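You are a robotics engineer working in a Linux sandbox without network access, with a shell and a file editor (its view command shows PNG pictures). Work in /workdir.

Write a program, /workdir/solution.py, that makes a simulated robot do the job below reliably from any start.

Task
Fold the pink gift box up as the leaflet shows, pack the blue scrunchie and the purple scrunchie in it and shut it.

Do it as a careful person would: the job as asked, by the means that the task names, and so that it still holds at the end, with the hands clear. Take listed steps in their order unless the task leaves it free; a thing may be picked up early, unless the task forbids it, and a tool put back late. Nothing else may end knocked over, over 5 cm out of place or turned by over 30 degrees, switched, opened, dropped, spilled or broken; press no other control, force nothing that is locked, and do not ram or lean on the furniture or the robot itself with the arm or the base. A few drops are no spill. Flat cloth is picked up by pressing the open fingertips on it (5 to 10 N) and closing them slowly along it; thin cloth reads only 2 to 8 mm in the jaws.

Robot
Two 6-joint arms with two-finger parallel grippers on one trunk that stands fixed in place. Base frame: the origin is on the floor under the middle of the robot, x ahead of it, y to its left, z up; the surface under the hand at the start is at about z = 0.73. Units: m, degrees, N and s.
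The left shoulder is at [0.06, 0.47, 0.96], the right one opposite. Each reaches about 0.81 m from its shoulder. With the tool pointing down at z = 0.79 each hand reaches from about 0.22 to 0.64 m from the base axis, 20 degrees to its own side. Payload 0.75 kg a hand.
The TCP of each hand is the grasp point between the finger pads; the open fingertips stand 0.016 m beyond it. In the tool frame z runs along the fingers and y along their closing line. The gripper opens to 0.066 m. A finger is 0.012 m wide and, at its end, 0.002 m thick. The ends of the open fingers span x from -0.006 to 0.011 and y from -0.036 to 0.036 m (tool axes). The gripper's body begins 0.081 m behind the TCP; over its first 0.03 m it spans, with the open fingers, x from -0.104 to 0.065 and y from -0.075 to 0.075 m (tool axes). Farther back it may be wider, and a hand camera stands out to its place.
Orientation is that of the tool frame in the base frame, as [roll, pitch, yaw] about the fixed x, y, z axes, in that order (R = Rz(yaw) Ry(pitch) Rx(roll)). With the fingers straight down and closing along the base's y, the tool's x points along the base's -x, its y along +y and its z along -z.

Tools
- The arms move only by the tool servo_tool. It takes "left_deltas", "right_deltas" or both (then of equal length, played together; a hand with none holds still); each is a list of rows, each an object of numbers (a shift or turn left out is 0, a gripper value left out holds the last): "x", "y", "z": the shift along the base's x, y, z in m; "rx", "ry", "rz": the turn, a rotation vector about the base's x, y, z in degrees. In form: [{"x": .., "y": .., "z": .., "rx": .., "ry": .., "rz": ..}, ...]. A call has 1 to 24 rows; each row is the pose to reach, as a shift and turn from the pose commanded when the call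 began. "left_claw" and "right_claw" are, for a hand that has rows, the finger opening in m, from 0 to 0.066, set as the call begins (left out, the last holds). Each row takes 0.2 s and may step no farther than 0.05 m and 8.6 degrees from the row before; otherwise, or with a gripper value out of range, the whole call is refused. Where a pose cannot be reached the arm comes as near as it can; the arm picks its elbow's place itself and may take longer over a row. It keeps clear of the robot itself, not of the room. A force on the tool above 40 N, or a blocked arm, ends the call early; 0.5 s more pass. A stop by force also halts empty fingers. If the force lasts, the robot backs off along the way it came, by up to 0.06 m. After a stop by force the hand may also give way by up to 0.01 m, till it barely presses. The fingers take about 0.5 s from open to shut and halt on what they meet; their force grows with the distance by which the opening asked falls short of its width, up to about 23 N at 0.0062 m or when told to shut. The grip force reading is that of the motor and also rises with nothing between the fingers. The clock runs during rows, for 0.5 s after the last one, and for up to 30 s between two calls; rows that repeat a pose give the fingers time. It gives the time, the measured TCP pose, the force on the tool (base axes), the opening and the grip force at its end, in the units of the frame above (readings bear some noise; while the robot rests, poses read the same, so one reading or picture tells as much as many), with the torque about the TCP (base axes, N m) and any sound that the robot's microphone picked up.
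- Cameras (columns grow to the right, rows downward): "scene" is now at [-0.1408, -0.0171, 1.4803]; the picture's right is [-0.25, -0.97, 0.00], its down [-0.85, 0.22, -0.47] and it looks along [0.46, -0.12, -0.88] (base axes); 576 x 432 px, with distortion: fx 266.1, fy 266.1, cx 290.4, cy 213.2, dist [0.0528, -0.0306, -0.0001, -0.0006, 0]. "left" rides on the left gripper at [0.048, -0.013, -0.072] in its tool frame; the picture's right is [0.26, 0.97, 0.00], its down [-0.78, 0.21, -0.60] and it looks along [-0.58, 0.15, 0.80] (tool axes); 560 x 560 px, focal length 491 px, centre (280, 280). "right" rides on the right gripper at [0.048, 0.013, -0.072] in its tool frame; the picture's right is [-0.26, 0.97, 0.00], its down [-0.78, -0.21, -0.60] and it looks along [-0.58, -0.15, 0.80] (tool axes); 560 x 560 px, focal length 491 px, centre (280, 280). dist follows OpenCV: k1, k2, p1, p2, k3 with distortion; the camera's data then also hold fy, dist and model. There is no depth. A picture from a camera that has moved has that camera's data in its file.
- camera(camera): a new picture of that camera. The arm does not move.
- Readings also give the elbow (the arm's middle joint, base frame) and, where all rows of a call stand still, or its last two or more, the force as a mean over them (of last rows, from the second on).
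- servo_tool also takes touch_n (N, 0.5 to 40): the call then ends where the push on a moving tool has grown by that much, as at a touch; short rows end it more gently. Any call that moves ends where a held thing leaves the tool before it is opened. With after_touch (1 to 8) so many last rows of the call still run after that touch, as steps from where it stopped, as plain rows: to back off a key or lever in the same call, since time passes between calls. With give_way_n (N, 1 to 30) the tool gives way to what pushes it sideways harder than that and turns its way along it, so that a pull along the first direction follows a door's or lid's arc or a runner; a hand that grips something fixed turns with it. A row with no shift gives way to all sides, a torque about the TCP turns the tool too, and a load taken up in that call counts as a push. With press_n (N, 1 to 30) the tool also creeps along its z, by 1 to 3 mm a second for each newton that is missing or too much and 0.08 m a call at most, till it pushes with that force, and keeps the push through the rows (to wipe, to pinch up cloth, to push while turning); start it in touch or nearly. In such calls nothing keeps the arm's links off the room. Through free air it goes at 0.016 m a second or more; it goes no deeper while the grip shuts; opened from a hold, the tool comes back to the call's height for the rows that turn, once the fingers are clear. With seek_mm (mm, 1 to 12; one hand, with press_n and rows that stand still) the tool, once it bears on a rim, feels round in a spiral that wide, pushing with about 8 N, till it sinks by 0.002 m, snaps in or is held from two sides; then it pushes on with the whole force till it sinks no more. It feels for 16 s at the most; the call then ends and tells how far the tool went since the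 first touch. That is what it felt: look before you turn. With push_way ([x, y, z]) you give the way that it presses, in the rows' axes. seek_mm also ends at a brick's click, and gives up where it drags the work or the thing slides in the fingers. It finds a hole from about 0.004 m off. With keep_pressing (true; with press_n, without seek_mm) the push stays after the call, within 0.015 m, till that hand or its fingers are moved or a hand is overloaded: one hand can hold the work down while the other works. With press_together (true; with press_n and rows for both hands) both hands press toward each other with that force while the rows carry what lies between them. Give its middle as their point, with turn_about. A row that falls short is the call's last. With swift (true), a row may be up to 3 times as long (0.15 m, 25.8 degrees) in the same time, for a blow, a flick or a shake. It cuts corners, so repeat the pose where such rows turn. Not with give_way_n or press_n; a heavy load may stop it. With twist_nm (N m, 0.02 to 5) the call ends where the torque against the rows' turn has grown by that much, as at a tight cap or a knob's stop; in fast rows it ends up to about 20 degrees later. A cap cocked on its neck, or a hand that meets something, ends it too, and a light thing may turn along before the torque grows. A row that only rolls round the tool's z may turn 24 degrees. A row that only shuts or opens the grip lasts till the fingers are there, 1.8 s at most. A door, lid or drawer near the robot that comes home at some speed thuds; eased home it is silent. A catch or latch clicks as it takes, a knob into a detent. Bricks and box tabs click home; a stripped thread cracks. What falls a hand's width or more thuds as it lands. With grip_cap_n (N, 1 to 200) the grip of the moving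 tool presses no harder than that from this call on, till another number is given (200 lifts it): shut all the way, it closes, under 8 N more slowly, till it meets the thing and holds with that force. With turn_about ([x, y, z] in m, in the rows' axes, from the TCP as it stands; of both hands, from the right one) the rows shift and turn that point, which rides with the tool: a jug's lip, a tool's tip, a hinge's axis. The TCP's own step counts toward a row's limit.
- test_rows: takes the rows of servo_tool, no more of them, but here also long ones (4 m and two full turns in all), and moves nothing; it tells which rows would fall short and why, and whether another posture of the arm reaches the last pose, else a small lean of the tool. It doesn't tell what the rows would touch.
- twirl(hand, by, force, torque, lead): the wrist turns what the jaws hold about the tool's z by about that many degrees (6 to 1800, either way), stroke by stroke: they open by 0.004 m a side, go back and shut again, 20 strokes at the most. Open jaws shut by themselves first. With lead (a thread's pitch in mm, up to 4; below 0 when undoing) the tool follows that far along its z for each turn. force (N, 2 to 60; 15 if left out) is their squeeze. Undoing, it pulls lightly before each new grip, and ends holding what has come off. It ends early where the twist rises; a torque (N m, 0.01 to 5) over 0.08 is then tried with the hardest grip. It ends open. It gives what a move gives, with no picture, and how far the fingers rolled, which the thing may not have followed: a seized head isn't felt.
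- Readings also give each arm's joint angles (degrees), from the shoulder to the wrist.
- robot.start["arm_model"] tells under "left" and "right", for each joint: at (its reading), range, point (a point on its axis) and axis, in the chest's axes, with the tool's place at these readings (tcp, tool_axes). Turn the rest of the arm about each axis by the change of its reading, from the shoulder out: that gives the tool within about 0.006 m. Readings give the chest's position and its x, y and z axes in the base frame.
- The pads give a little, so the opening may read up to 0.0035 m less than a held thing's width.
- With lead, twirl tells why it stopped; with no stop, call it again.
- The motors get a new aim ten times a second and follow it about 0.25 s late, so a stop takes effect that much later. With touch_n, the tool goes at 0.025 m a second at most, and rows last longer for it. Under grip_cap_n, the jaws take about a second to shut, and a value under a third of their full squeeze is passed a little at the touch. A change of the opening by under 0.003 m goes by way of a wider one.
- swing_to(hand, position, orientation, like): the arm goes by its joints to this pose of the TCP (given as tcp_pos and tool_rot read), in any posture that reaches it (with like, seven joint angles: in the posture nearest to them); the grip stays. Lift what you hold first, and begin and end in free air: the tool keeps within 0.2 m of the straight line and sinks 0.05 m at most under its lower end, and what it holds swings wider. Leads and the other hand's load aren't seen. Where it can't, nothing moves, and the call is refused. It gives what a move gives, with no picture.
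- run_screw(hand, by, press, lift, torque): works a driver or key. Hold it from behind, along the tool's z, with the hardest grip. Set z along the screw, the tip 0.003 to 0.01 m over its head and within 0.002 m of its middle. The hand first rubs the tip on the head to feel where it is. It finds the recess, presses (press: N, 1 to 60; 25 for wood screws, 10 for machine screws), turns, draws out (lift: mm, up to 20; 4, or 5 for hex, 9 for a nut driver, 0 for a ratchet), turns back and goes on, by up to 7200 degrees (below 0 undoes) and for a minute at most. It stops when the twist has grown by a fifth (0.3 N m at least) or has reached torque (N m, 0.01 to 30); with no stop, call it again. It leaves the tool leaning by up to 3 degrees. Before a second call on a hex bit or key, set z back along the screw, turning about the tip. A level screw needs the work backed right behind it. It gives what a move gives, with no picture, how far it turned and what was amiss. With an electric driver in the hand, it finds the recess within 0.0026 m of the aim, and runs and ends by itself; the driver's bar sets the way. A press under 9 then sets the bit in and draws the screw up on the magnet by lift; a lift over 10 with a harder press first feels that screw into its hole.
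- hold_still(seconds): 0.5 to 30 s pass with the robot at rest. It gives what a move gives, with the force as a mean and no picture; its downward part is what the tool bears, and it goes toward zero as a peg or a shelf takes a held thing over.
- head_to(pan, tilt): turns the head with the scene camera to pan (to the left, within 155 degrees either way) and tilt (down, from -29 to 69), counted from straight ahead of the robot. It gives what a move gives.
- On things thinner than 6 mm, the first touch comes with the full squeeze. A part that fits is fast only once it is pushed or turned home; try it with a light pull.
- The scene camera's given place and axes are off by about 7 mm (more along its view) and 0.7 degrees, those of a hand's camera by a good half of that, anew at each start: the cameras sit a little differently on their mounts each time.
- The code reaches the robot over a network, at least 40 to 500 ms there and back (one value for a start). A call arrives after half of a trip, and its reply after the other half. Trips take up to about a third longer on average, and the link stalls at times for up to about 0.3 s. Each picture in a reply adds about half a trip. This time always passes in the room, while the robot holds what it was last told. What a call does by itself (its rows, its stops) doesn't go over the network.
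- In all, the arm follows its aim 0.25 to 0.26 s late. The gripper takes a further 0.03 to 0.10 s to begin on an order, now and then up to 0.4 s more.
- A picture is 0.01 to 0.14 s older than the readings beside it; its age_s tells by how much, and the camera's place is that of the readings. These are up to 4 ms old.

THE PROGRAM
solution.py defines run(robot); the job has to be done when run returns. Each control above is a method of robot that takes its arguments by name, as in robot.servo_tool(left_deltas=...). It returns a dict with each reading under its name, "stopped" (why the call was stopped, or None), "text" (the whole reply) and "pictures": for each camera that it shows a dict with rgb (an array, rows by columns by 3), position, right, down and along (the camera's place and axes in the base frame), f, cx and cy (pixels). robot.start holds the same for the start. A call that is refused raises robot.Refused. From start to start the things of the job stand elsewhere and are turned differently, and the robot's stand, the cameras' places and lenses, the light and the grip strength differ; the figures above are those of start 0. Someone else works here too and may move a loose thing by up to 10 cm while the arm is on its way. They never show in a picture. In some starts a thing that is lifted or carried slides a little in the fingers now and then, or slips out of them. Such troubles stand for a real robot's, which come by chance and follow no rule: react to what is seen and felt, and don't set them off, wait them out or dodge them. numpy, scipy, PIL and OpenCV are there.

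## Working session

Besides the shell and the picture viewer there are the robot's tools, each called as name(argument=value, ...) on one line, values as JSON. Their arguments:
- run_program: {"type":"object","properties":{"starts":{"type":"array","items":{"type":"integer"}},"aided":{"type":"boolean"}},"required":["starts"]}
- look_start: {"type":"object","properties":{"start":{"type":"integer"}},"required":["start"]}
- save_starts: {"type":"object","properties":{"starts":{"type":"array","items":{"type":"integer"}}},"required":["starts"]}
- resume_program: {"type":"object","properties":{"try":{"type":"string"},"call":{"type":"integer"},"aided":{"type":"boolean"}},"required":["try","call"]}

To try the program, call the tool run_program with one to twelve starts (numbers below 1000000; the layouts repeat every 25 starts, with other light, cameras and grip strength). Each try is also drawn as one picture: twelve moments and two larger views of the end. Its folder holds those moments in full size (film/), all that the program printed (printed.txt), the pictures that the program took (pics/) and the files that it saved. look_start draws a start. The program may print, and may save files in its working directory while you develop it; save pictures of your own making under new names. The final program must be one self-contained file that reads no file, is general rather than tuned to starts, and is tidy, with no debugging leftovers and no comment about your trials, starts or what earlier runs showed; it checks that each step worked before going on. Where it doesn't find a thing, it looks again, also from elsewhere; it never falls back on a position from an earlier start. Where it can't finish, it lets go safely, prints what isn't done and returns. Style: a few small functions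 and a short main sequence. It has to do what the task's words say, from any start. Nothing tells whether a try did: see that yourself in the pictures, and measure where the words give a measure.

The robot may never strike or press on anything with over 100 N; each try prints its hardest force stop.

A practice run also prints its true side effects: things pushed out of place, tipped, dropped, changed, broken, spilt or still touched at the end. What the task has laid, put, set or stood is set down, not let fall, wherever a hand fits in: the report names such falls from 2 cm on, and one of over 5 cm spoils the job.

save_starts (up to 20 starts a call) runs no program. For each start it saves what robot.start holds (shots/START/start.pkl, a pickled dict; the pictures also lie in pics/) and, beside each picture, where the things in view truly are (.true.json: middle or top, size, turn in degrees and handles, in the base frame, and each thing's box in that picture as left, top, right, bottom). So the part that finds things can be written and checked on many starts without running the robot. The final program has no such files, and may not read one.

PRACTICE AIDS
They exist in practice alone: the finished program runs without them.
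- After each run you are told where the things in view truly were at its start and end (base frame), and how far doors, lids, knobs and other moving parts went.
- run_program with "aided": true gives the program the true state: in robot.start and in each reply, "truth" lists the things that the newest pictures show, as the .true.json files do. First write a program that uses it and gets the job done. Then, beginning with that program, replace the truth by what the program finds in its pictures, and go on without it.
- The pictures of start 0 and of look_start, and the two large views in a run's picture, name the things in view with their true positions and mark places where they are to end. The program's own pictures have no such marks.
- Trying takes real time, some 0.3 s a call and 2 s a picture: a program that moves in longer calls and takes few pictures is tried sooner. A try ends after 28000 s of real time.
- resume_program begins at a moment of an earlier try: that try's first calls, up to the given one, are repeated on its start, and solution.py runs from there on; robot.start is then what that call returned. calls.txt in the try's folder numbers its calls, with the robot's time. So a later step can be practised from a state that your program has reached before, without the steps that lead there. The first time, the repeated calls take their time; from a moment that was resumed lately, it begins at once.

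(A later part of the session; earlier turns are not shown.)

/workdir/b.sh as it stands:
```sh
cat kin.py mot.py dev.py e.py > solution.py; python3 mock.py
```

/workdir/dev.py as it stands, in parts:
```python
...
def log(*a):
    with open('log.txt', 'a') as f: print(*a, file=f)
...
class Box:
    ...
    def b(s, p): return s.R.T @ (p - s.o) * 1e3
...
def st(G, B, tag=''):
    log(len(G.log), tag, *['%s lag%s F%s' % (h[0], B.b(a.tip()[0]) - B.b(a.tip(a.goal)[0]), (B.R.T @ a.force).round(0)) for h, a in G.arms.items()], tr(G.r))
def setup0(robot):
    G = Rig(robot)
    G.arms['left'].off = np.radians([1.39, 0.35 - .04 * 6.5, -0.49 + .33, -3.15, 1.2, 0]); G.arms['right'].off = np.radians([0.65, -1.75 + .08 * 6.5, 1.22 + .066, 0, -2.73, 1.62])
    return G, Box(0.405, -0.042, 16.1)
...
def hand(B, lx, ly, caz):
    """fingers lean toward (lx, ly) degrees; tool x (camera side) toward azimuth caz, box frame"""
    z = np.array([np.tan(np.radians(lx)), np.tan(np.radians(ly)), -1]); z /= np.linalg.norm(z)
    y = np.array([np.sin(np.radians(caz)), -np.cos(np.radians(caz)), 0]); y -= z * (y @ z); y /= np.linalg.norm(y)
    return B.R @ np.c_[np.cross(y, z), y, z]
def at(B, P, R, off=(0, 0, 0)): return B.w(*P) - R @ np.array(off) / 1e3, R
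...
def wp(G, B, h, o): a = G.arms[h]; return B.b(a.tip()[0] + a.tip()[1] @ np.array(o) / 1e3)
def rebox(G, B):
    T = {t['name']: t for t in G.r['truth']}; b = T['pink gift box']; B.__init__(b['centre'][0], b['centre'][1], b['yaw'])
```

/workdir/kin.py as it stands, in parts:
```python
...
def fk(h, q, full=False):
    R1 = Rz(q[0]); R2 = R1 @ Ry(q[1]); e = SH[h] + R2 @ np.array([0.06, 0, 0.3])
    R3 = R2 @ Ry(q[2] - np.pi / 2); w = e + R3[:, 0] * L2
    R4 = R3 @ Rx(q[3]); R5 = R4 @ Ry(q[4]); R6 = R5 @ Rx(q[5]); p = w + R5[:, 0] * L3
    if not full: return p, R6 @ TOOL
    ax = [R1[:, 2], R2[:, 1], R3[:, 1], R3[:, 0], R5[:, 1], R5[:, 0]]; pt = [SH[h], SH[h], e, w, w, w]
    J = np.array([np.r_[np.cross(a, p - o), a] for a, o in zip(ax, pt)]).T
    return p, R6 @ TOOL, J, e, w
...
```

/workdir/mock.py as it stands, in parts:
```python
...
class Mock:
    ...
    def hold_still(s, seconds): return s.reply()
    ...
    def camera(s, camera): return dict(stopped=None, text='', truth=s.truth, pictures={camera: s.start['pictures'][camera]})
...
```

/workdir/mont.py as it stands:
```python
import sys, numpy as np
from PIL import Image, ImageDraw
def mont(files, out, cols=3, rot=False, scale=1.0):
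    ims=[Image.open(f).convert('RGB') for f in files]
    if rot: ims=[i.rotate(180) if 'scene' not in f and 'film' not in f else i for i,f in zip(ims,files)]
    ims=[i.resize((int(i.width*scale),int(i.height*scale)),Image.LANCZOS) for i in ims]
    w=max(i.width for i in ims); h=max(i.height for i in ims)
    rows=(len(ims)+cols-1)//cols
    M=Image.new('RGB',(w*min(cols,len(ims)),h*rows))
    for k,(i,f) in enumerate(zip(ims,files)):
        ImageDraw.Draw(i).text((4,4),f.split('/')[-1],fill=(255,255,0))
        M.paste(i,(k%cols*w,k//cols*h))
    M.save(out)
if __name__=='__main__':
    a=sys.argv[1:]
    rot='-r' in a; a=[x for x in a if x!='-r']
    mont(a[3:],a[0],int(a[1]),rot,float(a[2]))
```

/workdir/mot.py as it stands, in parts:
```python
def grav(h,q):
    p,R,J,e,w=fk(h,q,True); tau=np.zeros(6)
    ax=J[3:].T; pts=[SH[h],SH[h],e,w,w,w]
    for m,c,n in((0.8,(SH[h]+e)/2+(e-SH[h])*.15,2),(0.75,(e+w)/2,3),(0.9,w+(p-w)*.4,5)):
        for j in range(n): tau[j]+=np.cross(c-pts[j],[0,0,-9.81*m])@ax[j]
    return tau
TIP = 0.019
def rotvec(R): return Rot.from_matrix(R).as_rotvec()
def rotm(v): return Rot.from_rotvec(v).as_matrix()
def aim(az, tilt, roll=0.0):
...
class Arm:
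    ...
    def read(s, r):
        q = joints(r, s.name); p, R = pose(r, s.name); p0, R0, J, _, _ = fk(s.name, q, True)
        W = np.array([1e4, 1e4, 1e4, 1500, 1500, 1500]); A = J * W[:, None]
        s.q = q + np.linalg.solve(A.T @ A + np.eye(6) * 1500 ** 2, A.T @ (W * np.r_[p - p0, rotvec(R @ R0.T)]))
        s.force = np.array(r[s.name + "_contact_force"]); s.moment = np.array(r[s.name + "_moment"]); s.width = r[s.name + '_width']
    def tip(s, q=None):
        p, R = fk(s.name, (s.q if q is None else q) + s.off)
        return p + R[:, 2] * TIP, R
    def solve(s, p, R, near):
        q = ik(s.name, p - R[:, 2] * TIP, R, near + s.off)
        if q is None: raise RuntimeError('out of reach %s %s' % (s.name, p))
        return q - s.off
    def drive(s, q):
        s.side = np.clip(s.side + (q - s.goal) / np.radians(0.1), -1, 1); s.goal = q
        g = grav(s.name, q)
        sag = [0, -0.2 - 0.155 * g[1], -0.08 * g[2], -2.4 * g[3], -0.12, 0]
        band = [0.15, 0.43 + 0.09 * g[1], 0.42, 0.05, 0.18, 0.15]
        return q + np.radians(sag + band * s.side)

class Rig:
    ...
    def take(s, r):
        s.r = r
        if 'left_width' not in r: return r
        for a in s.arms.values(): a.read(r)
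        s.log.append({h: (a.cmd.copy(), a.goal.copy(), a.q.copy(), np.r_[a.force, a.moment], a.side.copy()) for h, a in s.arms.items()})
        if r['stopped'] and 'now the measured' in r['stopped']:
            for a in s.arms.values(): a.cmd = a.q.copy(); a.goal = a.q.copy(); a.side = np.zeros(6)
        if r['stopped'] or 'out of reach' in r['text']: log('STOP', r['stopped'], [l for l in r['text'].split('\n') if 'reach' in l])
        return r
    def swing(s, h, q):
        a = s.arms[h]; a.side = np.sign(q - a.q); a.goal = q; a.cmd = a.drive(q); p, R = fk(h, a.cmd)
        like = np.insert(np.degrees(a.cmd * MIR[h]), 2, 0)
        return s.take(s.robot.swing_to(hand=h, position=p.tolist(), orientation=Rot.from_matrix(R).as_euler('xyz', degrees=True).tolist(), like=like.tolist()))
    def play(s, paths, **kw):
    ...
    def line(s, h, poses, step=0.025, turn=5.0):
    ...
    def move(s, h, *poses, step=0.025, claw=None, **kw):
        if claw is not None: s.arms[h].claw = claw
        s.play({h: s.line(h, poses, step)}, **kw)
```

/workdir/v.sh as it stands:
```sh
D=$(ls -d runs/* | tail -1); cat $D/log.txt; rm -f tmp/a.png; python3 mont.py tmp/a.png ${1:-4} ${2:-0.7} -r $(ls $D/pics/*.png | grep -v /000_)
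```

run_program(starts=[0], aided=true)

```text
start 0: the program ran to its end; ended at 31 s after 25 calls; force stops 0; side effects: none; picture: runs/013_start0/film.png
truly, at the start (base frame, m): pink gift box middle [0.405, -0.042, 0.731], turned 16.0 degrees; blue scrunchie middle [0.563, 0.213, 0.739], turned -127.0 degrees; pink gift box inside top [0.404, -0.041, 0.733], turned 16.0 degrees; purple scrunchie middle [0.506, -0.358, 0.739], turned -65.0 degrees; pink gift box lid middle [0.357, 0.123, 0.731], turned to -0.0 degrees (shut 90.0, open 0.0); pink gift box lid flap middle [0.336, 0.199, 0.731], turned to 0.0 degrees (shut 90.0, open 0.0); pink gift box left lid wing middle [0.26, 0.098, 0.731], turned to 0.0 degrees (shut 90.0, open 0.0); pink gift box back wall middle [0.38, 0.043, 0.731], turned to -0.0 degrees (shut 90.0, open 0.0); pink gift box inner wall middle [0.445, -0.181, 0.731], turned to -0.0 degrees (shut 90.0, open 0.0); pink gift box right lid wing middle [0.453, 0.154, 0.731], turned to 0.0 degrees (shut 90.0, open 0.0); pink gift box wall top middle [0.437, -0.154, 0.731], turned to -0.0 degrees (shut 90.0, open 0.0); pink gift box left back ear middle [0.274, 0.012, 0.731], turned to 0.0 degrees (shut 90.0, open 0.0); pink gift box left front ear middle [0.323, -0.159, 0.731], turned to -0.0 degrees (shut 90.0, open 0.0); pink gift box front wall middle [0.429, -0.128, 0.731], turned to -0.0 degrees (shut 90.0, open 0.0); pink gift box right back ear middle [0.487, 0.073, 0.731], turned to 0.0 degrees (shut 90.0, open 0.0); pink gift box left side middle [0.298, -0.073, 0.731], turned to -0.0 degrees (shut 90.0, open 0.0)
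truly, at the end (base frame, m): pink gift box middle [0.42, -0.031, 0.731], turned 16.0 degrees; blue scrunchie middle [0.563, 0.213, 0.739], turned -127.0 degrees; pink gift box inside top [0.419, -0.029, 0.733], turned 16.0 degrees; purple scrunchie middle [0.506, -0.358, 0.739], turned -65.0 degrees; pink gift box left side middle [0.313, -0.061, 0.732], turned to 0.5 degrees (shut 90.0, open 0.0); pink gift box left front ear middle [0.337, -0.148, 0.732], turned to -0.0 degrees (shut 90.0, open 0.0); pink gift box left back ear middle [0.289, 0.024, 0.732], turned to 0.6 degrees (shut 90.0, open 0.0); pink gift box front wall middle [0.444, -0.117, 0.732], turned to 0.5 degrees (shut 90.0, open 0.0); pink gift box back wall middle [0.395, 0.054, 0.732], turned to 0.1 degrees (shut 90.0, open 0.0); pink gift box inner wall middle [0.459, -0.17, 0.732], turned to 0.0 degrees (shut 90.0, open 0.0); pink gift box left lid wing middle [0.276, 0.11, 0.732], turned to 0.0 degrees (shut 90.0, open 0.0); pink gift box right side middle [0.527, -0.001, 0.732], turned to 0.1 degrees (shut 90.0, open 0.0); pink gift box lid middle [0.373, 0.135, 0.732], turned to -0.1 degrees (shut 90.0, open 0.0); pink gift box right back ear middle [0.502, 0.084, 0.732], turned to 0.3 degrees (shut 90.0, open 0.0); pink gift box lid flap middle [0.351, 0.211, 0.732], turned to 0.0 degrees (shut 90.0, open 0.0); pink gift box right lid wing middle [0.468, 0.165, 0.732], turned to 0.0 degrees (shut 90.0, open 0.0)
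truly, parts that move: pink gift box lid turns from 90 (shut) to 0 (open) degrees: -0 at the start, -0.3 to -0 on the way, -0.1 at the end; pink gift box lid flap turns from 90 (shut) to 0 (open) degrees: 0 at the start, 0 to 0 on the way, 0 at the end; pink gift box left lid wing turns from 90 (shut) to 0 (open) degrees: 0 at the start, 0 to 0 on the way, 0 at the end; pink gift box back wall turns from 90 (shut) to 0 (open) degrees: -0 at the start, -0 to 0.2 on the way, 0.1 at the end; pink gift box inner wall turns from 90 (shut) to 0 (open) degrees: -0 at the start, -0 to -0 on the way, 0 at the end; pink gift box right lid wing turns from 90 (shut) to 0 (open) degrees: 0 at the start, 0 to 0 on the way, 0 at the end; pink gift box wall top turns from 90 (shut) to 0 (open) degrees: -0 at the start, -0 to -0 on the way, -0 at the end; pink gift box left back ear turns from 90 (shut) to 0 (open) degrees: 0 at the start, 0 to 0.6 on the way, 0.6 at the end
```

```bash
cd /workdir && sh v.sh
```

```text
4 down [-73.4 -20.6  11. ] l lag[ 0.2 -0.3 -0.3] F[ 2. -4.  3.] r lag[ 0.2 -0.5  0.9] F[ 1. -0.  4.] box [0.405, -0.042, 0.731] 16.0 t0 
5 down [-74.1 -20.7   8.4] l lag[ 0.1 -0.2 -0.4] F[ 3. -4.  2.] r lag[-0.6 -0.5  0.4] F[-0. -1.  3.] box [0.405, -0.042, 0.731] 16.0 t0 
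6 down [-74.7 -20.9   5.7] l lag[ 0.1 -0.1 -0.5] F[ 2. -3.  2.] r lag[-1.2 -0.8 -0.2] F[-3. -2.  5.] box [0.405, -0.042, 0.731] 16.0 t0 
7 down [-74.5 -20.9   5.5] l lag[ 0.  -0.2 -0.6] F[ 1. -3.  2.] r lag[-0.9 -0.8  1.6] F[-7. -7. 10.] box [0.405, -0.042, 0.731] 16.0 t0 
8 down [-74.4 -20.2   5.8] l lag[ 0.  -0.  -0.7] F[ 1. -4.  2.] r lag[-0.9 -0.4  3.8] F[-8. -9. 15.] box [0.405, -0.042, 0.731] 16.0 t0 
9 down [-74.4 -20.2   5.7] l lag[-0.1 -0.  -0.8] F[ 1. -2.  1.] r lag[-0.9 -0.4  5.7] F[-15. -15.  20.] box [0.405, -0.042, 0.731] 16.0 t0 
10 shut w=65.3 g=5.7 l lag[-0.1  0.2 -1.1] F[ 0. -3.  1.] r lag[-1.1 -0.   5.6] F[-15. -14.  22.] box [0.405, -0.042, 0.731] 16.0 t0 
11 phi 0 w=58.4 g=3.9 [-74.3 -18.2   5.4] l lag[-0.1  0.3 -1.1] F[ 0. -2.  0.] r lag[2.6 1.8 5.2] F[-8. -4.  8.] box [0.406, -0.04, 0.731] 16.0 t0 
12 phi 4 w=45.1 g=0.2 [-76.2 -17.6   5.9] l lag[-0.1  0.3 -1.1] F[ 1. -2.  1.] r lag[4.  2.7 5.3] F[-4. -3.  6.] box [0.405, -0.041, 0.731] 16.0 t0 
13 phi 8 w=32.0 g=0.0 [-78.1 -17.3   5.8] l lag[-0.1  0.3 -1.1] F[ 0. -1.  1.] r lag[1.9 3.1 4.9] F[-9. -5.  8.] box [0.403, -0.041, 0.731] 16.0 t0 
14 phi 12 w=17.0 g=0.1 [-80.4 -17.2   6.3] l lag[-0.   0.2 -1.4] F[ 0. -1.  1.] r lag[0.5 3.3 5. ] F[-7. -4.  7.] box [0.401, -0.042, 0.731] 15.0 t0 
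15 phi 16 w=0.0 g=0.1 [-85.9 -18.    7. ] l lag[-0.   0.2 -1.4] F[ 1. -1.  0.] r lag[2.2 3.3 3.4] F[-8. -4.  6.] box [0.398, -0.044, 0.731] 15.0 t0 
16 phi 20 w=0.0 g=0.1 [-86.3 -18.3   7.2] l lag[-0.   0.2 -1.4] F[-1. -1. -0.] r lag[1.5 3.3 2.7] F[-9. -3.  6.] box [0.398, -0.044, 0.731] 15.0 t0 
17 open l lag[-0.   0.2 -1.4] F[-0. -0.  0.] r lag[ 0.   7.3 12. ] F[-8. -3. 18.] box [0.42, -0.03, 0.731] 16.0 t0 
18 up l lag[ 0.   0.3 -1.4] F[ 1. -2.  1.] r lag[ 0.8  2.6 -0.6] F[10.  6. -5.] box [0.42, -0.031, 0.731] 16.0 t0 
19 wait l lag[ 0.   0.3 -1.4] F[-1. -1.  0.] r lag[-1.1  1.8  0.1] F[ 7.  4. -3.] box [0.42, -0.031, 0.731] 16.0 t0 
```

View /workdir/tmp/a.png

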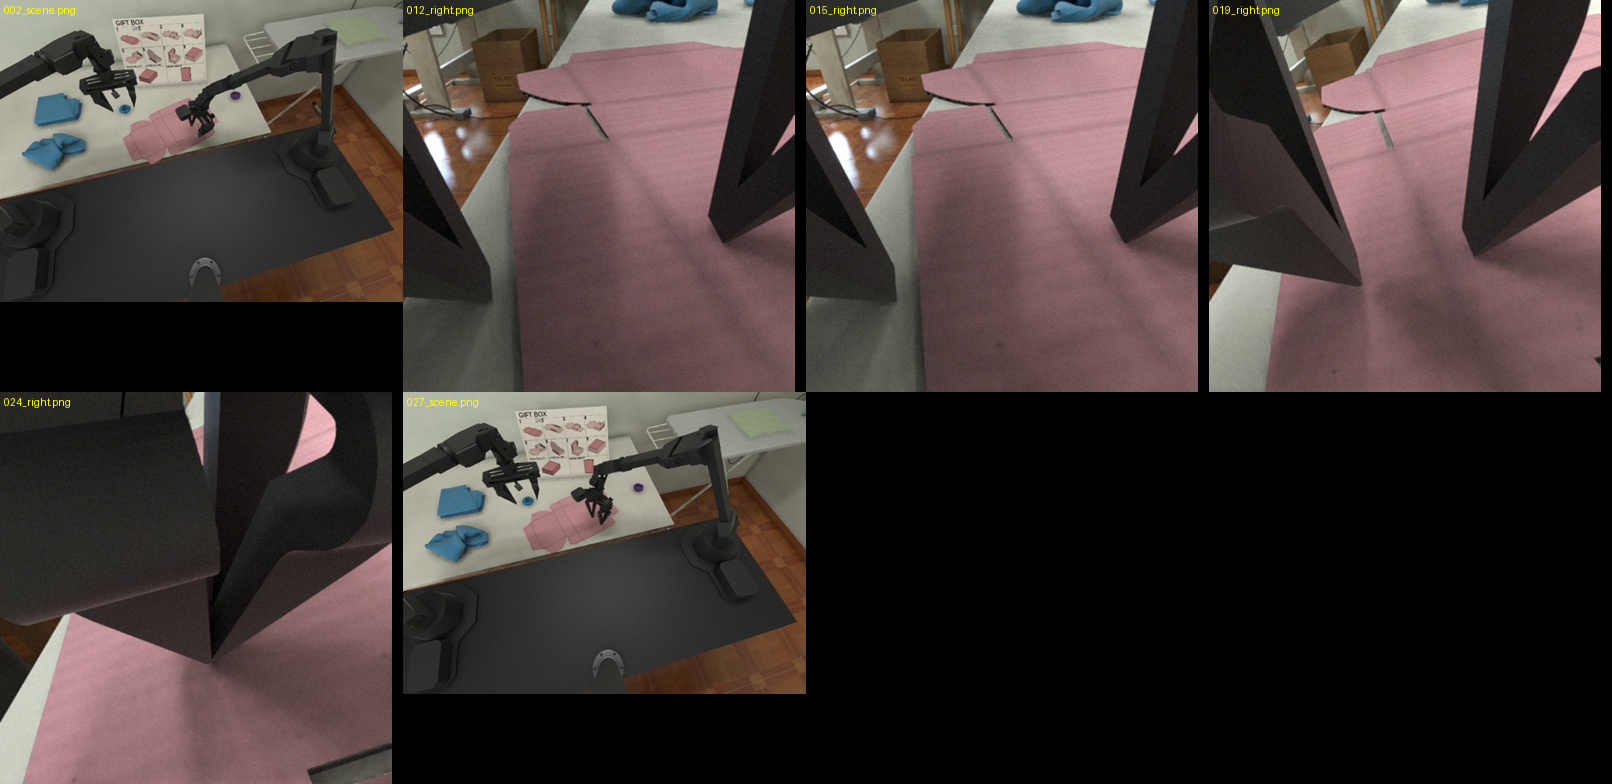

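```bash
cd /workdir && cat > an5.py <<'E'
import re,numpy as np
for f in('kin.py','mot.py','dev.py'): exec(open(f).read())
np.set_printoptions(precision=3,suppress=True,linewidth=200)
import pickle
class R0: start=pickle.load(open('shots/0/start.pkl','rb'))
G,B=setup0(R0); rng=np.random.default_rng(0)
L=[l for l in open('runs/011_start0/log.txt') if l.startswith('right')]
h='right';a=G.arms[h];R=hand(B,10,20,-90);q0=a.solve(*at(B,(-60,-230,0),R,(2.5,0,0)),a.q);J=fk(h,q0,True)[2];Kp=np.array([300,265,227,20,37,10.])
a.goal=a.solve(*at(B,(-60,-230,8),R,(2.5,0,0)),a.q); a.drive(q0)
D=[];T=[]
for k,l in enumerate(L):
    fz=(5,10,15,20)[k%4] if k>3 else 5*k; F=np.r_[rng.uniform(-.35,.35,2)*fz*(k>3),-fz,0,0,0]
    v=[np.array(x.split(),float) for x in re.findall(r'\[([^\]]*)\]',l)]
    cmd=a.drive(q0+J.T@F/Kp); q=q0+np.radians(v[4]/10)
    if 'stopped' in l: break
    D.append(np.degrees(cmd-q));T.append(J.T@np.r_[v[1],v[2]/100]); print(D[-1],T[-1])
E
python3 an5.py
```

```text
[ 0.42   0.514 -0.862  0.504 -1.2   -0.35 ] [ 0.341 -4.283  5.22  -0.634  3.231  0.166]
[ 0.29   1.014  0.161  0.333 -1.189 -0.8  ] [-0.474 -8.011 -1.509  0.413  1.499  0.126]
[ 0.25   1.494  0.285 -0.338 -1.177 -0.41 ] [ -0.578 -10.422  -2.929   0.579   1.435   0.091]
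[ 0.03   2.014  0.429 -0.348 -1.006 -0.77 ] [  0.161 -12.064  -3.935   0.946   1.676   0.08 ]
[ 0.339 -0.947 -0.507  0.349 -0.228  0.23 ] [ 0.085  0.989  2.326 -0.392  0.972 -0.029]
[-0.53   1.324  0.52  -0.431 -1.099 -0.3  ] [ 2.723 -8.289 -2.162  1.054  2.285  0.018]
[-0.859  1.725  0.724 -0.601 -1.633 -0.62 ] [  2.88  -10.637  -3.974   1.498   2.296   0.083]
[-0.952  2.294  0.813 -0.859 -1.151 -0.69 ] [  3.281 -12.822  -4.652   1.656   2.592   0.027]
[-0.056 -1.069 -0.67  -0.186  0.342  0.42 ] [ 0.212  1.563  1.96  -0.255  0.294  0.044]
[ 0.024  1.534  0.684 -0.472  0.417  0.12 ] [-0.591 -7.79  -6.595  1.001 -0.92  -0.138]
[-0.334  2.252  1.385 -1.738  0.97   0.73 ] [  0.175 -12.078 -11.935   2.027  -1.852  -0.242]
```

```bash
cd /workdir && python3 - <<'E'
s=open('mot.py').read()
s=s.replace("        pass\n","        s.load = np.zeros(3); s.sent = None\n")
s=s.replace("""        s.side = np.clip(s.side + (q - s.goal) / np.radians(0.1), -1, 1); s.goal = q
        g = grav(s.name, q)
""","""        s.goal = q; g = grav(s.name, q); _, R, J, _, _ = fk(s.name, q, True)
        q = q + J.T @ np.r_[s.load, np.cross(R[:, 2] * TIP, s.load)] / KP
        if s.sent is not None: s.side = np.clip(s.side + (q - s.sent) / np.radians(0.1), -1, 1)
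        s.sent = q
""")
s=s.replace("TIP = 0.019\n","TIP = 0.019\nKP = np.array([180, 250, 400, 65, 105, 12.])\n")
s=s.replace("a.side = np.sign(q - a.q); a.goal = q;","a.sent = a.q;")
s=s.replace("a.goal = a.q.copy(); a.side = np.zeros(6)\n        if r","a.goal = a.q.copy(); a.sent = a.q.copy(); a.side = np.zeros(6)\n        if r")
open('mot.py','w').write(s)
E
cat >> dev.py <<'E'
def land(G, B, h, P, R, o, z=9, lag=1.3):
    a = G.arms[h]; a.load = np.zeros(3); G.move(h, at(B, (*P, z + 6), R, o)); G.move(h, at(B, (*P, z), R, o)); ref = wp(G, B, h, o)[2] - z
    while z > -12:
        z -= 1.5; G.move(h, at(B, (*P, z), R, o)); zm = wp(G, B, h, o)[2]
        if zm - z - min(ref, 0.5) > lag: break
    log('landed', zm, 'cmd', z, a.force); return zm
def push(G, h, fz):
    a = G.arms[h]; a.load = np.array([0, 0, -fz]); G.play({h: [a.goal] * 2})
E
cat > e.py <<'E'
def squeeze(G, B, h, sx, Y, ly, cap, P):
    robot = G.robot; a = G.arms[h]; caz = -90 if ly > 0 else 90; sy = 1 if ly > 0 else -1
    fin = lambda w: (7.5, sy * sx * w / 2, 0); fout = lambda w: fin(-w)
    R = hand(B, -sx * 7, ly, caz); a.claw = 0.066
    G.move(h, at(B, (sx * 141, Y, 25), R, fout(66))); rebox(G, B)
    z = land(G, B, h, (sx * 141, Y), R, fout(66))
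    G.move(h, at(B, (sx * 133, Y, z), R, fout(66)), step=0.003); st(G, B, 'pushed %s' % wp(G, B, h, fout(66))); robot.camera(camera=h)
    R = hand(B, -sx * 2.7, ly, caz); G.move(h, at(B, (sx * 133, Y, z), R, fout(66))); st(G, B, 'level %s' % wp(G, B, h, fout(66)))
    push(G, h, P); st(G, B, 'press %s' % wp(G, B, h, fout(66)))
    I = B.b(a.tip(a.goal)[0] + R @ np.array(fin(66)) / 1e3)
    a.claw = 0.0; G.play({h: [a.goal] * 3}, grip_cap_n=cap); st(G, B, 'shut w=%.1f g=%.1f' % (a.width * 1e3, G.r[h + '_grip_force']))
    robot.camera(camera=h)
    for phi in (-2, -1, 0, 1, 2, 4, 8, 12, 16):
        R = hand(B, sx * phi, ly, caz); G.move(h, at(B, I, R, fin(max(a.width * 1e3, 30)))); st(G, B, 'phi %d w=%.1f g=%.1f %s' % (phi, a.width * 1e3, G.r[h + '_grip_force'], wp(G, B, h, fin(a.width * 1e3))))
        if phi in (2, 16): robot.camera(camera=h)
        if a.width < 0.03: break
    push(G, h, 0); G.move(h, at(B, I + [0, 0, 4], R, fin(max(a.width * 1e3, 30))))
    a.claw = 0.066; G.play({h: [a.goal] * 3}, grip_cap_n=200); st(G, B, 'open')
    G.move(h, at(B, (I[0], Y, 70), R, fin(66))); G.take(robot.camera(camera='scene')); st(G, B, 'up')
    G.take(robot.hold_still(seconds=5)); st(G, B, 'wait')
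def run(robot):
    G, B = setup0(robot)
    swing(G, 'right', *at(B, (-105, -20, 60), hand(B, 0, 20, -90))); G.take(robot.camera(camera='scene'))
    squeeze(G, B, 'right', -1, -20, 20, 9, 15)
E
sh b.sh
```

```text
mock ok 15 calls
```

run_program(starts=[0], aided=true)

```text
start 0: the program ran to its end; ended at 39 s after 33 calls; force stops 0; side effects: none; picture: runs/014_start0/film.png
truly, at the start (base frame, m): pink gift box middle [0.405, -0.042, 0.731], turned 16.0 degrees; blue scrunchie middle [0.563, 0.213, 0.739], turned -127.0 degrees; pink gift box inside top [0.404, -0.041, 0.733], turned 16.0 degrees; purple scrunchie middle [0.506, -0.358, 0.739], turned -65.0 degrees; pink gift box lid middle [0.357, 0.123, 0.731], turned to -0.0 degrees (shut 90.0, open 0.0); pink gift box lid flap middle [0.336, 0.199, 0.731], turned to 0.0 degrees (shut 90.0, open 0.0); pink gift box left lid wing middle [0.26, 0.098, 0.731], turned to 0.0 degrees (shut 90.0, open 0.0); pink gift box back wall middle [0.38, 0.043, 0.731], turned to -0.0 degrees (shut 90.0, open 0.0); pink gift box inner wall middle [0.445, -0.181, 0.731], turned to -0.0 degrees (shut 90.0, open 0.0); pink gift box right lid wing middle [0.453, 0.154, 0.731], turned to 0.0 degrees (shut 90.0, open 0.0); pink gift box wall top middle [0.437, -0.154, 0.731], turned to -0.0 degrees (shut 90.0, open 0.0); pink gift box left back ear middle [0.274, 0.012, 0.731], turned to 0.0 degrees (shut 90.0, open 0.0); pink gift box left front ear middle [0.323, -0.159, 0.731], turned to -0.0 degrees (shut 90.0, open 0.0); pink gift box front wall middle [0.429, -0.128, 0.731], turned to -0.0 degrees (shut 90.0, open 0.0); pink gift box right back ear middle [0.487, 0.073, 0.731], turned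 to 0.0 degrees (shut 90.0, open 0.0); pink gift box left side middle [0.298, -0.073, 0.731], turned to -0.0 degrees (shut 90.0, open 0.0)
truly, at the end (base frame, m): pink gift box middle [0.403, -0.042, 0.731], turned 18.0 degrees; blue scrunchie middle [0.563, 0.213, 0.739], turned -127.0 degrees; pink gift box inside top [0.402, -0.041, 0.733], turned 18.0 degrees; purple scrunchie middle [0.506, -0.358, 0.739], turned -65.0 degrees; pink gift box left side middle [0.297, -0.076, 0.732], turned to 0.6 degrees (shut 90.0, open 0.0); pink gift box left front ear middle [0.324, -0.162, 0.732], turned to 0.0 degrees (shut 90.0, open 0.0); pink gift box left back ear middle [0.27, 0.008, 0.732], turned to 0.1 degrees (shut 90.0, open 0.0); pink gift box front wall middle [0.43, -0.127, 0.732], turned to 0.0 degrees (shut 90.0, open 0.0); pink gift box back wall middle [0.376, 0.042, 0.732], turned to 0.1 degrees (shut 90.0, open 0.0); pink gift box inner wall middle [0.447, -0.179, 0.732], turned to 0.0 degrees (shut 90.0, open 0.0); pink gift box left lid wing middle [0.254, 0.094, 0.732], turned to 0.1 degrees (shut 90.0, open 0.0); pink gift box right side middle [0.509, -0.008, 0.732], turned to 0.1 degrees (shut 90.0, open 0.0); pink gift box lid middle [0.35, 0.122, 0.732], turned to -0.1 degrees (shut 90.0, open 0.0); pink gift box right back ear middle [0.482, 0.076, 0.732], turned to 0.3 degrees (shut 90.0, open 0.0); pink gift box lid flap middle [0.326, 0.197, 0.732], turned to -0.0 degrees (shut 90.0, open 0.0); pink gift box right lid wing middle [0.445, 0.155, 0.732], turned to 0.0 degrees (shut 90.0, open 0.0)
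truly, parts that move: pink gift box lid turns from 90 (shut) to 0 (open) degrees: -0 at the start, -0.1 to -0 on the way, -0.1 at the end; pink gift box lid flap turns from 90 (shut) to 0 (open) degrees: 0 at the start, 0 to 0 on the way, -0 at the end; pink gift box left lid wing turns from 90 (shut) to 0 (open) degrees: 0 at the start, 0 to 0.1 on the way, 0.1 at the end; pink gift box back wall turns from 90 (shut) to 0 (open) degrees: -0 at the start, -0 to 0.1 on the way, 0.1 at the end; pink gift box inner wall turns from 90 (shut) to 0 (open) degrees: -0 at the start, -0 to -0 on the way, 0 at the end; pink gift box right lid wing turns from 90 (shut) to 0 (open) degrees: 0 at the start, 0 to 0 on the way, 0 at the end; pink gift box wall top turns from 90 (shut) to 0 (open) degrees: -0 at the start, -0 to -0 on the way, 0 at the end; pink gift box left back ear turns from 90 (shut) to 0 (open) degrees: 0 at the start, 0 to 0.1 on the way, 0.1 at the end
```

```bash
cd /workdir && sh v.sh 3
```

```text
landed 2.997396444513689 cmd 1.5 [ -8.6 -11.5  11.1]
10 pushed [-133.7  -19.8    3.1] l lag[-0.  -0.  -0.9] F[ 1. -3.  2.] r lag[-0.7  0.1  0.1] F[-8. -4.  4.] box [0.405, -0.042, 0.732] 16.0 t0 
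11 level [-133.1  -19.4    3.2] l lag[-0. -0. -1.] F[ 1. -2.  1.] r lag[-0.1  0.4  0.3] F[-8. -5.  3.] box [0.406, -0.042, 0.732] 16.0 t0 
12 press [-133.1  -20.     3.2] l lag[-0.   0.  -1.1] F[ 2. -3.  1.] r lag[-0.1 -0.2  0.1] F[-1. -0. 16.] box [0.406, -0.042, 0.731] 16.0 t0 
13 shut w=61.9 g=6.9 l lag[-0.1  0.2 -1.2] F[ 0. -1.  1.] r lag[-1.6 -0.2 -0.1] F[ 5.  3. 22.] box [0.406, -0.042, 0.731] 16.0 t0 
14 phi -2 w=61.6 g=8.6 [-70.  -20.4   5.4] l lag[ 0.1  0.2 -1.3] F[ 0. -1.  0.] r lag[-2.8  0.5 -0.1] F[-12.  -6.  20.] box [0.406, -0.041, 0.731] 16.0 t0 Ls=1
15 phi -1 w=61.5 g=8.2 [-69.9 -20.2   5.4] l lag[ 0.1  0.2 -1.3] F[-0. -1.  1.] r lag[-2.7  0.8 -0.3] F[-13.  -5.  21.] box [0.406, -0.041, 0.731] 17.0 t0 Ls=2
16 phi 0 w=61.5 g=8.3 [-69.3 -19.8   5.5] l lag[ 0.1  0.2 -1.3] F[-0. -2.  0.] r lag[-2.2  1.2 -0.1] F[-14.  -7.  21.] box [0.407, -0.04, 0.731] 17.0 t0 Ls=3
17 phi 1 w=61.4 g=8.4 [-69.  -19.7   5.4] l lag[ 0.1  0.2 -1.3] F[-0. -0.  0.] r lag[-1.9  1.3 -0.2] F[-14.  -7.  21.] box [0.407, -0.04, 0.731] 17.0 t0 Ls=4
18 phi 2 w=61.4 g=8.2 [-68.9 -19.5   5.4] l lag[ 0.1  0.2 -1.3] F[ 1. -2.  1.] r lag[-1.8  1.7 -0.2] F[-12.  -4.  20.] box [0.407, -0.04, 0.731] 17.0 t0 Ls=5
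19 phi 4 w=61.3 g=8.1 [-68.9 -19.4   5.6] l lag[ 0.1  0.2 -1.3] F[-1. -1.  1.] r lag[-1.7  1.9 -0.2] F[-12.  -4.  18.] box [0.407, -0.039, 0.731] 17.0 t0 Ls=7
20 phi 8 w=61.1 g=7.8 [-67.9 -19.    5.8] l lag[ 0.1  0.2 -1.3] F[ 1. -1.  1.] r lag[-0.7  2.3  0.1] F[-12.  -3.  20.] box [0.407, -0.038, 0.731] 18.0 t0 Ls=11
21 phi 12 w=45.2 g=0.5 [-71.7 -20.3   6.1] l lag[ 0.1  0.2 -1.3] F[ 0. -1.  0.] r lag[ 3.1  1.1 -1.4] F[-3. -1. 12.] box [0.405, -0.04, 0.731] 18.0 t0 
22 phi 16 w=22.6 g=1.5 [-75.9 -21.2   6.7] l lag[ 0.1  0.2 -1.3] F[ 0. -1. -1.] r lag[ 2.   0.9 -1.8] F[-2.  0.  8.] box [0.401, -0.043, 0.731] 18.0 t0 
25 open l lag[ 0.1  0.3 -1.2] F[ 0. -1. -0.] r lag[-1.5  2.2  1.5] F[-5. -2.  3.] box [0.403, -0.042, 0.731] 18.0 t0 
26 up l lag[ 0.1  0.3 -1.2] F[-0. -2.  1.] r lag[-0.   2.5  1.3] F[10.  6. -4.] box [0.403, -0.042, 0.731] 18.0 t0 
27 wait l lag[ 0.1  0.3 -1.2] F[-1.  1. -0.] r lag[-1.4  2.1  1.7] F[ 8.  4. -5.] box [0.403, -0.042, 0.731] 18.0 t0 
```

View /workdir/tmp/a.png

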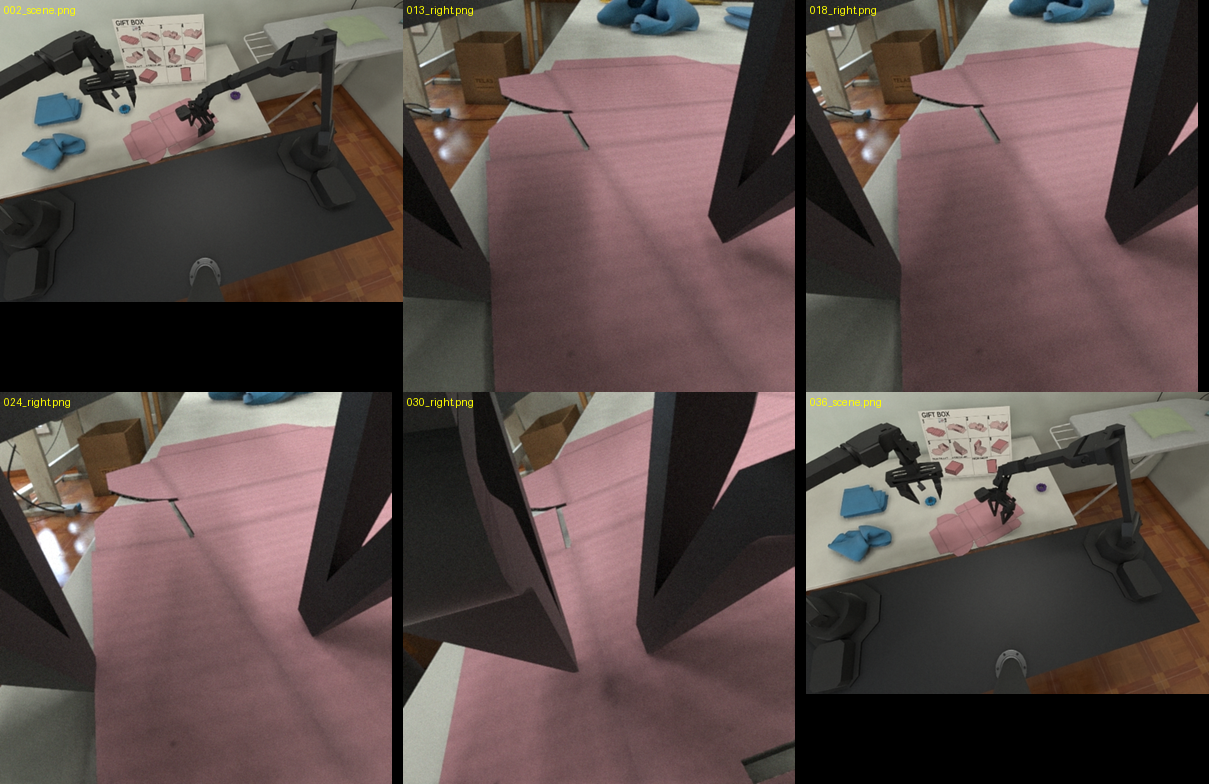

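```bash
cd /workdir && cat > e.py <<'E'
def squeeze(G, B, h, sx, Y, ly, cap, P, phis, turn):
    robot = G.robot; a = G.arms[h]; caz = -90 if ly > 0 else 90; sy = 1 if ly > 0 else -1
    fin = lambda w: (7.5, sy * sx * w / 2, 0); fout = lambda w: fin(-w)
    R = hand(B, -sx * 7, ly, caz); a.claw = 0.066
    G.move(h, at(B, (sx * 141, Y, 60), R, fout(66))); rebox(G, B); R = hand(B, -sx * 7, ly, caz)
    z = land(G, B, h, (sx * 141, Y), R, fout(66))
    G.move(h, at(B, (sx * 133, Y, z), R, fout(66)), step=0.003)
    R = hand(B, -sx * 2.7, ly, caz); G.move(h, at(B, (sx * 133, Y, z), R, fout(66)))
    push(G, h, P); st(G, B, 'press %s' % wp(G, B, h, fout(66)))
    a.claw = 0.0; G.play({h: [a.goal] * 3}, grip_cap_n=cap); st(G, B, 'shut w=%.1f g=%.1f' % (a.width * 1e3, G.r[h + '_grip_force']))
    I = B.b(a.tip(a.goal)[0] + R @ np.array(fin(a.width * 1e3)) / 1e3)
    for phi in phis:
        R = hand(B, sx * phi, ly, caz); G.play({h: G.line(h, [at(B, I, R, fin(max(a.width * 1e3, 30)))], turn=turn)}); st(G, B, 'phi %d w=%.1f g=%.1f %s' % (phi, a.width * 1e3, G.r[h + '_grip_force'], wp(G, B, h, fin(a.width * 1e3))))
        if a.width < 0.03: break
    robot.camera(camera=h)
    push(G, h, 0); G.move(h, at(B, I + [0, 0, 4], R, fin(max(a.width * 1e3, 30))))
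    a.claw = 0.066; G.play({h: [a.goal] * 3}, grip_cap_n=200); st(G, B, 'open')
    G.move(h, at(B, (I[0], Y, 70), R, fin(66))); G.take(robot.camera(camera='scene')); st(G, B, 'up')
    G.take(robot.hold_still(seconds=5)); st(G, B, 'wait')
    return [t['now'] for t in G.r['truth'] if t['name'].endswith('left side')][0]
def run(robot):
    G, B = setup0(robot)
    swing(G, 'right', *at(B, (-105, -20, 60), hand(B, 0, 20, -90))); G.take(robot.camera(camera='scene'))
    for cap, P, phis, turn in ((9, 15, (15, 25, 30), 3), (14, 20, (15, 25, 30), 3), (22, 24, (15, 25, 30), 3)):
        log('---', cap, P)
        if squeeze(G, B, 'right', -1, -10, 20, cap, P, phis, turn) > 3: break
E
sh b.sh
```

```text
mock ok 46 calls
```

run_program(starts=[0], aided=true)

```text
start 0: the program ran to its end; ended at 95 s after 64 calls; force stops 0; side effects: none; picture: runs/015_start0/film.png
truly, at the start (base frame, m): pink gift box middle [0.405, -0.042, 0.731], turned 16.0 degrees; blue scrunchie middle [0.563, 0.213, 0.739], turned -127.0 degrees; pink gift box inside top [0.404, -0.041, 0.733], turned 16.0 degrees; purple scrunchie middle [0.506, -0.358, 0.739], turned -65.0 degrees; pink gift box lid middle [0.357, 0.123, 0.731], turned to -0.0 degrees (shut 90.0, open 0.0); pink gift box lid flap middle [0.336, 0.199, 0.731], turned to 0.0 degrees (shut 90.0, open 0.0); pink gift box left lid wing middle [0.26, 0.098, 0.731], turned to 0.0 degrees (shut 90.0, open 0.0); pink gift box back wall middle [0.38, 0.043, 0.731], turned to -0.0 degrees (shut 90.0, open 0.0); pink gift box inner wall middle [0.445, -0.181, 0.731], turned to -0.0 degrees (shut 90.0, open 0.0); pink gift box right lid wing middle [0.453, 0.154, 0.731], turned to 0.0 degrees (shut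 90.0, open 0.0); pink gift box wall top middle [0.437, -0.154, 0.731], turned to -0.0 degrees (shut 90.0, open 0.0); pink gift box left back ear middle [0.274, 0.012, 0.731], turned to 0.0 degrees (shut 90.0, open 0.0); pink gift box left front ear middle [0.323, -0.159, 0.731], turned to -0.0 degrees (shut 90.0, open 0.0); pink gift box front wall middle [0.429, -0.128, 0.731], turned to -0.0 degrees (shut 90.0, open 0.0); pink gift box right back ear middle [0.487, 0.073, 0.731], turned to 0.0 degrees (shut 90.0, open 0.0); pink gift box left side middle [0.298, -0.073, 0.731], turned to -0.0 degrees (shut 90.0, open 0.0)
truly, at the end (base frame, m): pink gift box middle [0.406, -0.031, 0.731], turned 25.0 degrees; blue scrunchie middle [0.563, 0.213, 0.739], turned -127.0 degrees; pink gift box inside top [0.405, -0.03, 0.733], turned 25.0 degrees; purple scrunchie middle [0.506, -0.358, 0.739], turned -65.0 degrees; pink gift box left side middle [0.305, -0.078, 0.735], turned to 9.1 degrees (shut 90.0, open 0.0); pink gift box left front ear middle [0.344, -0.159, 0.736], turned to 0.6 degrees (shut 90.0, open 0.0); pink gift box left back ear middle [0.268, 0.002, 0.736], turned to 0.4 degrees (shut 90.0, open 0.0); pink gift box front wall middle [0.443, -0.112, 0.732], turned to 1.0 degrees (shut 90.0, open 0.0); pink gift box back wall middle [0.368, 0.049, 0.732], turned to 0.3 degrees (shut 90.0, open 0.0); pink gift box inner wall middle [0.467, -0.162, 0.733], turned to -0.0 degrees (shut 90.0, open 0.0); pink gift box left lid wing middle [0.241, 0.085, 0.732], turned to 0.2 degrees (shut 90.0, open 0.0); pink gift box lid middle [0.333, 0.125, 0.732], turned to -0.3 degrees (shut 90.0, open 0.0); pink gift box right side middle [0.507, 0.016, 0.732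], turned to 0.2 degrees (shut 90.0, open 0.0); pink gift box right front ear middle [0.544, -0.066, 0.732], turned to 0.4 degrees (shut 90.0, open 0.0); pink gift box right back ear middle [0.469, 0.096, 0.732], turned to 0.4 degrees (shut 90.0, open 0.0); pink gift box lid flap middle [0.3, 0.197, 0.732], turned to 0.0 degrees (shut 90.0, open 0.0)
truly, parts that move: pink gift box lid turns from 90 (shut) to 0 (open) degrees: -0 at the start, -0.3 to -0 on the way, -0.3 at the end; pink gift box lid flap turns from 90 (shut) to 0 (open) degrees: 0 at the start, 0 to 0 on the way, 0 at the end; pink gift box left lid wing turns from 90 (shut) to 0 (open) degrees: 0 at the start, 0 to 0.2 on the way, 0.2 at the end; pink gift box back wall turns from 90 (shut) to 0 (open) degrees: -0 at the start, -0 to 0.3 on the way, 0.3 at the end; pink gift box inner wall turns from 90 (shut) to 0 (open) degrees: -0 at the start, -0 to -0 on the way, -0 at the end; pink gift box right lid wing turns from 90 (shut) to 0 (open) degrees: 0 at the start, 0 to 0 on the way, 0 at the end; pink gift box wall top turns from 90 (shut) to 0 (open) degrees: -0 at the start, -0 to -0 on the way, 0 at the end; pink gift box left back ear turns from 90 (shut) to 0 (open) degrees: 0 at the start, 0 to 0.4 on the way, 0.4 at the end
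```

```bash
cd /workdir && sh v.sh 3
```

```text
--- 9 15
landed 3.045907454036545 cmd 3.0 [ -7.1 -11.   10.9]
11 press [-133.3  -11.     3.1] l lag[-0.2  0.  -0.9] F[ 1. -3.  1.] r lag[-0.2 -1.1  0. ] F[ 3.  1. 19.] box [0.406, -0.042, 0.731] 16.0 t0 
12 shut w=63.5 g=7.9 l lag[-0.3  0.2 -1.1] F[ 0. -2. -0.] r lag[-1.1 -1.  -0.1] F[-3. -1. 19.] box [0.406, -0.042, 0.731] 16.0 t0 
13 phi 15 w=40.0 g=0.8 [-75.  -12.9   6.3] l lag[ 0.2  0.2 -1.1] F[ 0. -1.  0.] r lag[ 4.6 -0.9 -2.4] F[-0.  0. 12.] box [0.402, -0.044, 0.731] 16.0 t0 
14 phi 25 w=3.9 g=0.1 [-84.3 -14.9   7.5] l lag[ 0.2  0.2 -1.1] F[ 0. -1. -0.] r lag[ 0.6 -1.4 -5.1] F[-6. -2. 10.] box [0.395, -0.049, 0.731] 16.0 t0 
17 open l lag[ 0.2  0.2 -1.1] F[ 0. -1.  1.] r lag[0.9 4.1 4.5] F[-10.  -5.  10.] box [0.404, -0.042, 0.731] 16.0 t0 
18 up l lag[ 0.2  0.2 -1.1] F[ 2. -1.  1.] r lag[ 1.   2.3 -0.5] F[10.  6. -4.] box [0.403, -0.043, 0.732] 16.0 t0 
19 wait l lag[ 0.2  0.2 -1.1] F[ 1. -2. -0.] r lag[-0.7  2.1  0.3] F[ 7.  5. -4.] box [0.403, -0.043, 0.732] 16.0 t0 
--- 14 20
landed 2.9590568585554644 cmd 1.5 [-6.  -9.8 10.5]
30 press [-133.4   -9.8    3.3] l lag[ 0.2  0.2 -1.1] F[-0.  0. -0.] r lag[-0.3  0.1  0.3] F[ 4.  1. 22.] box [0.403, -0.043, 0.731] 16.0 t0 
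31 shut w=62.6 g=12.4 l lag[ 0.1  0.3 -1. ] F[-0. -0. -0.] r lag[-1.4  0.3 -0. ] F[-3.  1. 24.] box [0.403, -0.043, 0.731] 16.0 t0 
32 phi 15 w=32.6 g=0.7 [-77.9 -12.5   6.7] l lag[ 0.2  0.3 -0.9] F[-1.  2. -1.] r lag[ 5.3 -0.3 -2.7] F[ 2.  2. 14.] box [0.398, -0.046, 0.731] 17.0 t0 
33 phi 25 w=0.0 g=17.8 [-85.2 -13.6   7.1] l lag[ 0.4  0.7 -0.7] F[-2.  6. -4.] r lag[-1.4 -0.4 -4.7] F[-11.  -5.  21.] box [0.391, -0.05, 0.731] 17.0 t0 
36 open l lag[ 0.2  0.4 -0.4] F[-2.  5. -2.] r lag[2.7 1.8 5.3] F[ 1.  1. -4.] box [0.394, -0.049, 0.732] 17.0 t0 
37 up l lag[ 0.2  0.2 -0.3] F[-1.  4. -2.] r lag[1.3 2.4 0.5] F[11.  5. -4.] box [0.394, -0.049, 0.732] 17.0 t0 
38 wait l lag[ 0.2 -0.1  0.2] F[-1.  3. -1.] r lag[-0.4  1.8  1.2] F[ 9.  5. -4.] box [0.394, -0.049, 0.732] 17.0 t0 
--- 22 24
landed 2.9703670073866206 cmd 3.0 [-0.6 -2.   6.1]
48 press [-132.4  -10.4    3.1] l lag[ 0.2 -0.2  0.3] F[-0.  1. -1.] r lag[ 0.6 -0.7  0.1] F[ 6.  4. 25.] box [0.395, -0.048, 0.731] 17.0 t0 
49 shut w=59.4 g=23.0 l lag[ 0.1 -0.2  0.3] F[-0.  2. -0.] r lag[-1.9 -0.  -0.1] F[-2.  2. 30.] box [0.395, -0.049, 0.731] 17.0 t0 
50 phi 15 w=46.0 g=22.7 [-81.2  -7.1   6.4] l lag[ 0.1 -0.2  0.3] F[-0.  1. -0.] r lag[-4.3  4.5 -0.6] F[-17.  -4.  26.] box [0.398, -0.044, 0.731] 19.0 t0 Ls=17
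51 phi 25 w=45.6 g=22.9 [-75.3  -6.3   7.6] l lag[ 0.2 -0.3  0.2] F[ 0.  1. -0.] r lag[-4.8  4.6  2. ] F[-20.  -6.  29.] box [0.401, -0.037, 0.731] 23.0 t0 Ls=26
52 phi 30 w=45.6 g=22.6 [-73.1  -6.    7.9] l lag[ 0.2 -0.3  0.2] F[ 1.  1. -0.] r lag[-2.8  5.1  2.2] F[-18.  -5.  30.] box [0.402, -0.034, 0.731] 24.0 t0 Ls=30
STOP stopped in row 2 (right hand): the held thing left the tool; the commanded pose is now the measured one []
55 open l lag[0. 0. 0.] F[-0.  1. -1.] r lag[4.1 4.8 9.4] F[ 4.  2. -0.] box [0.406, -0.031, 0.731] 25.0 t0 Ls=9 F=1
56 up l lag[0. 0. 0.] F[0. 0. 0.] r lag[ 4.5  6.  13. ] F[11.  5. -3.] box [0.406, -0.031, 0.731] 25.0 t0 Ls=9 F=1
57 wait l lag[-0.1 -0.1 -0.1] F[ 0.  0. -1.] r lag[ 3.   5.8 13.8] F[ 8.  3. -4.] box [0.406, -0.031, 0.731] 25.0 t0 Ls=9 F=1
```

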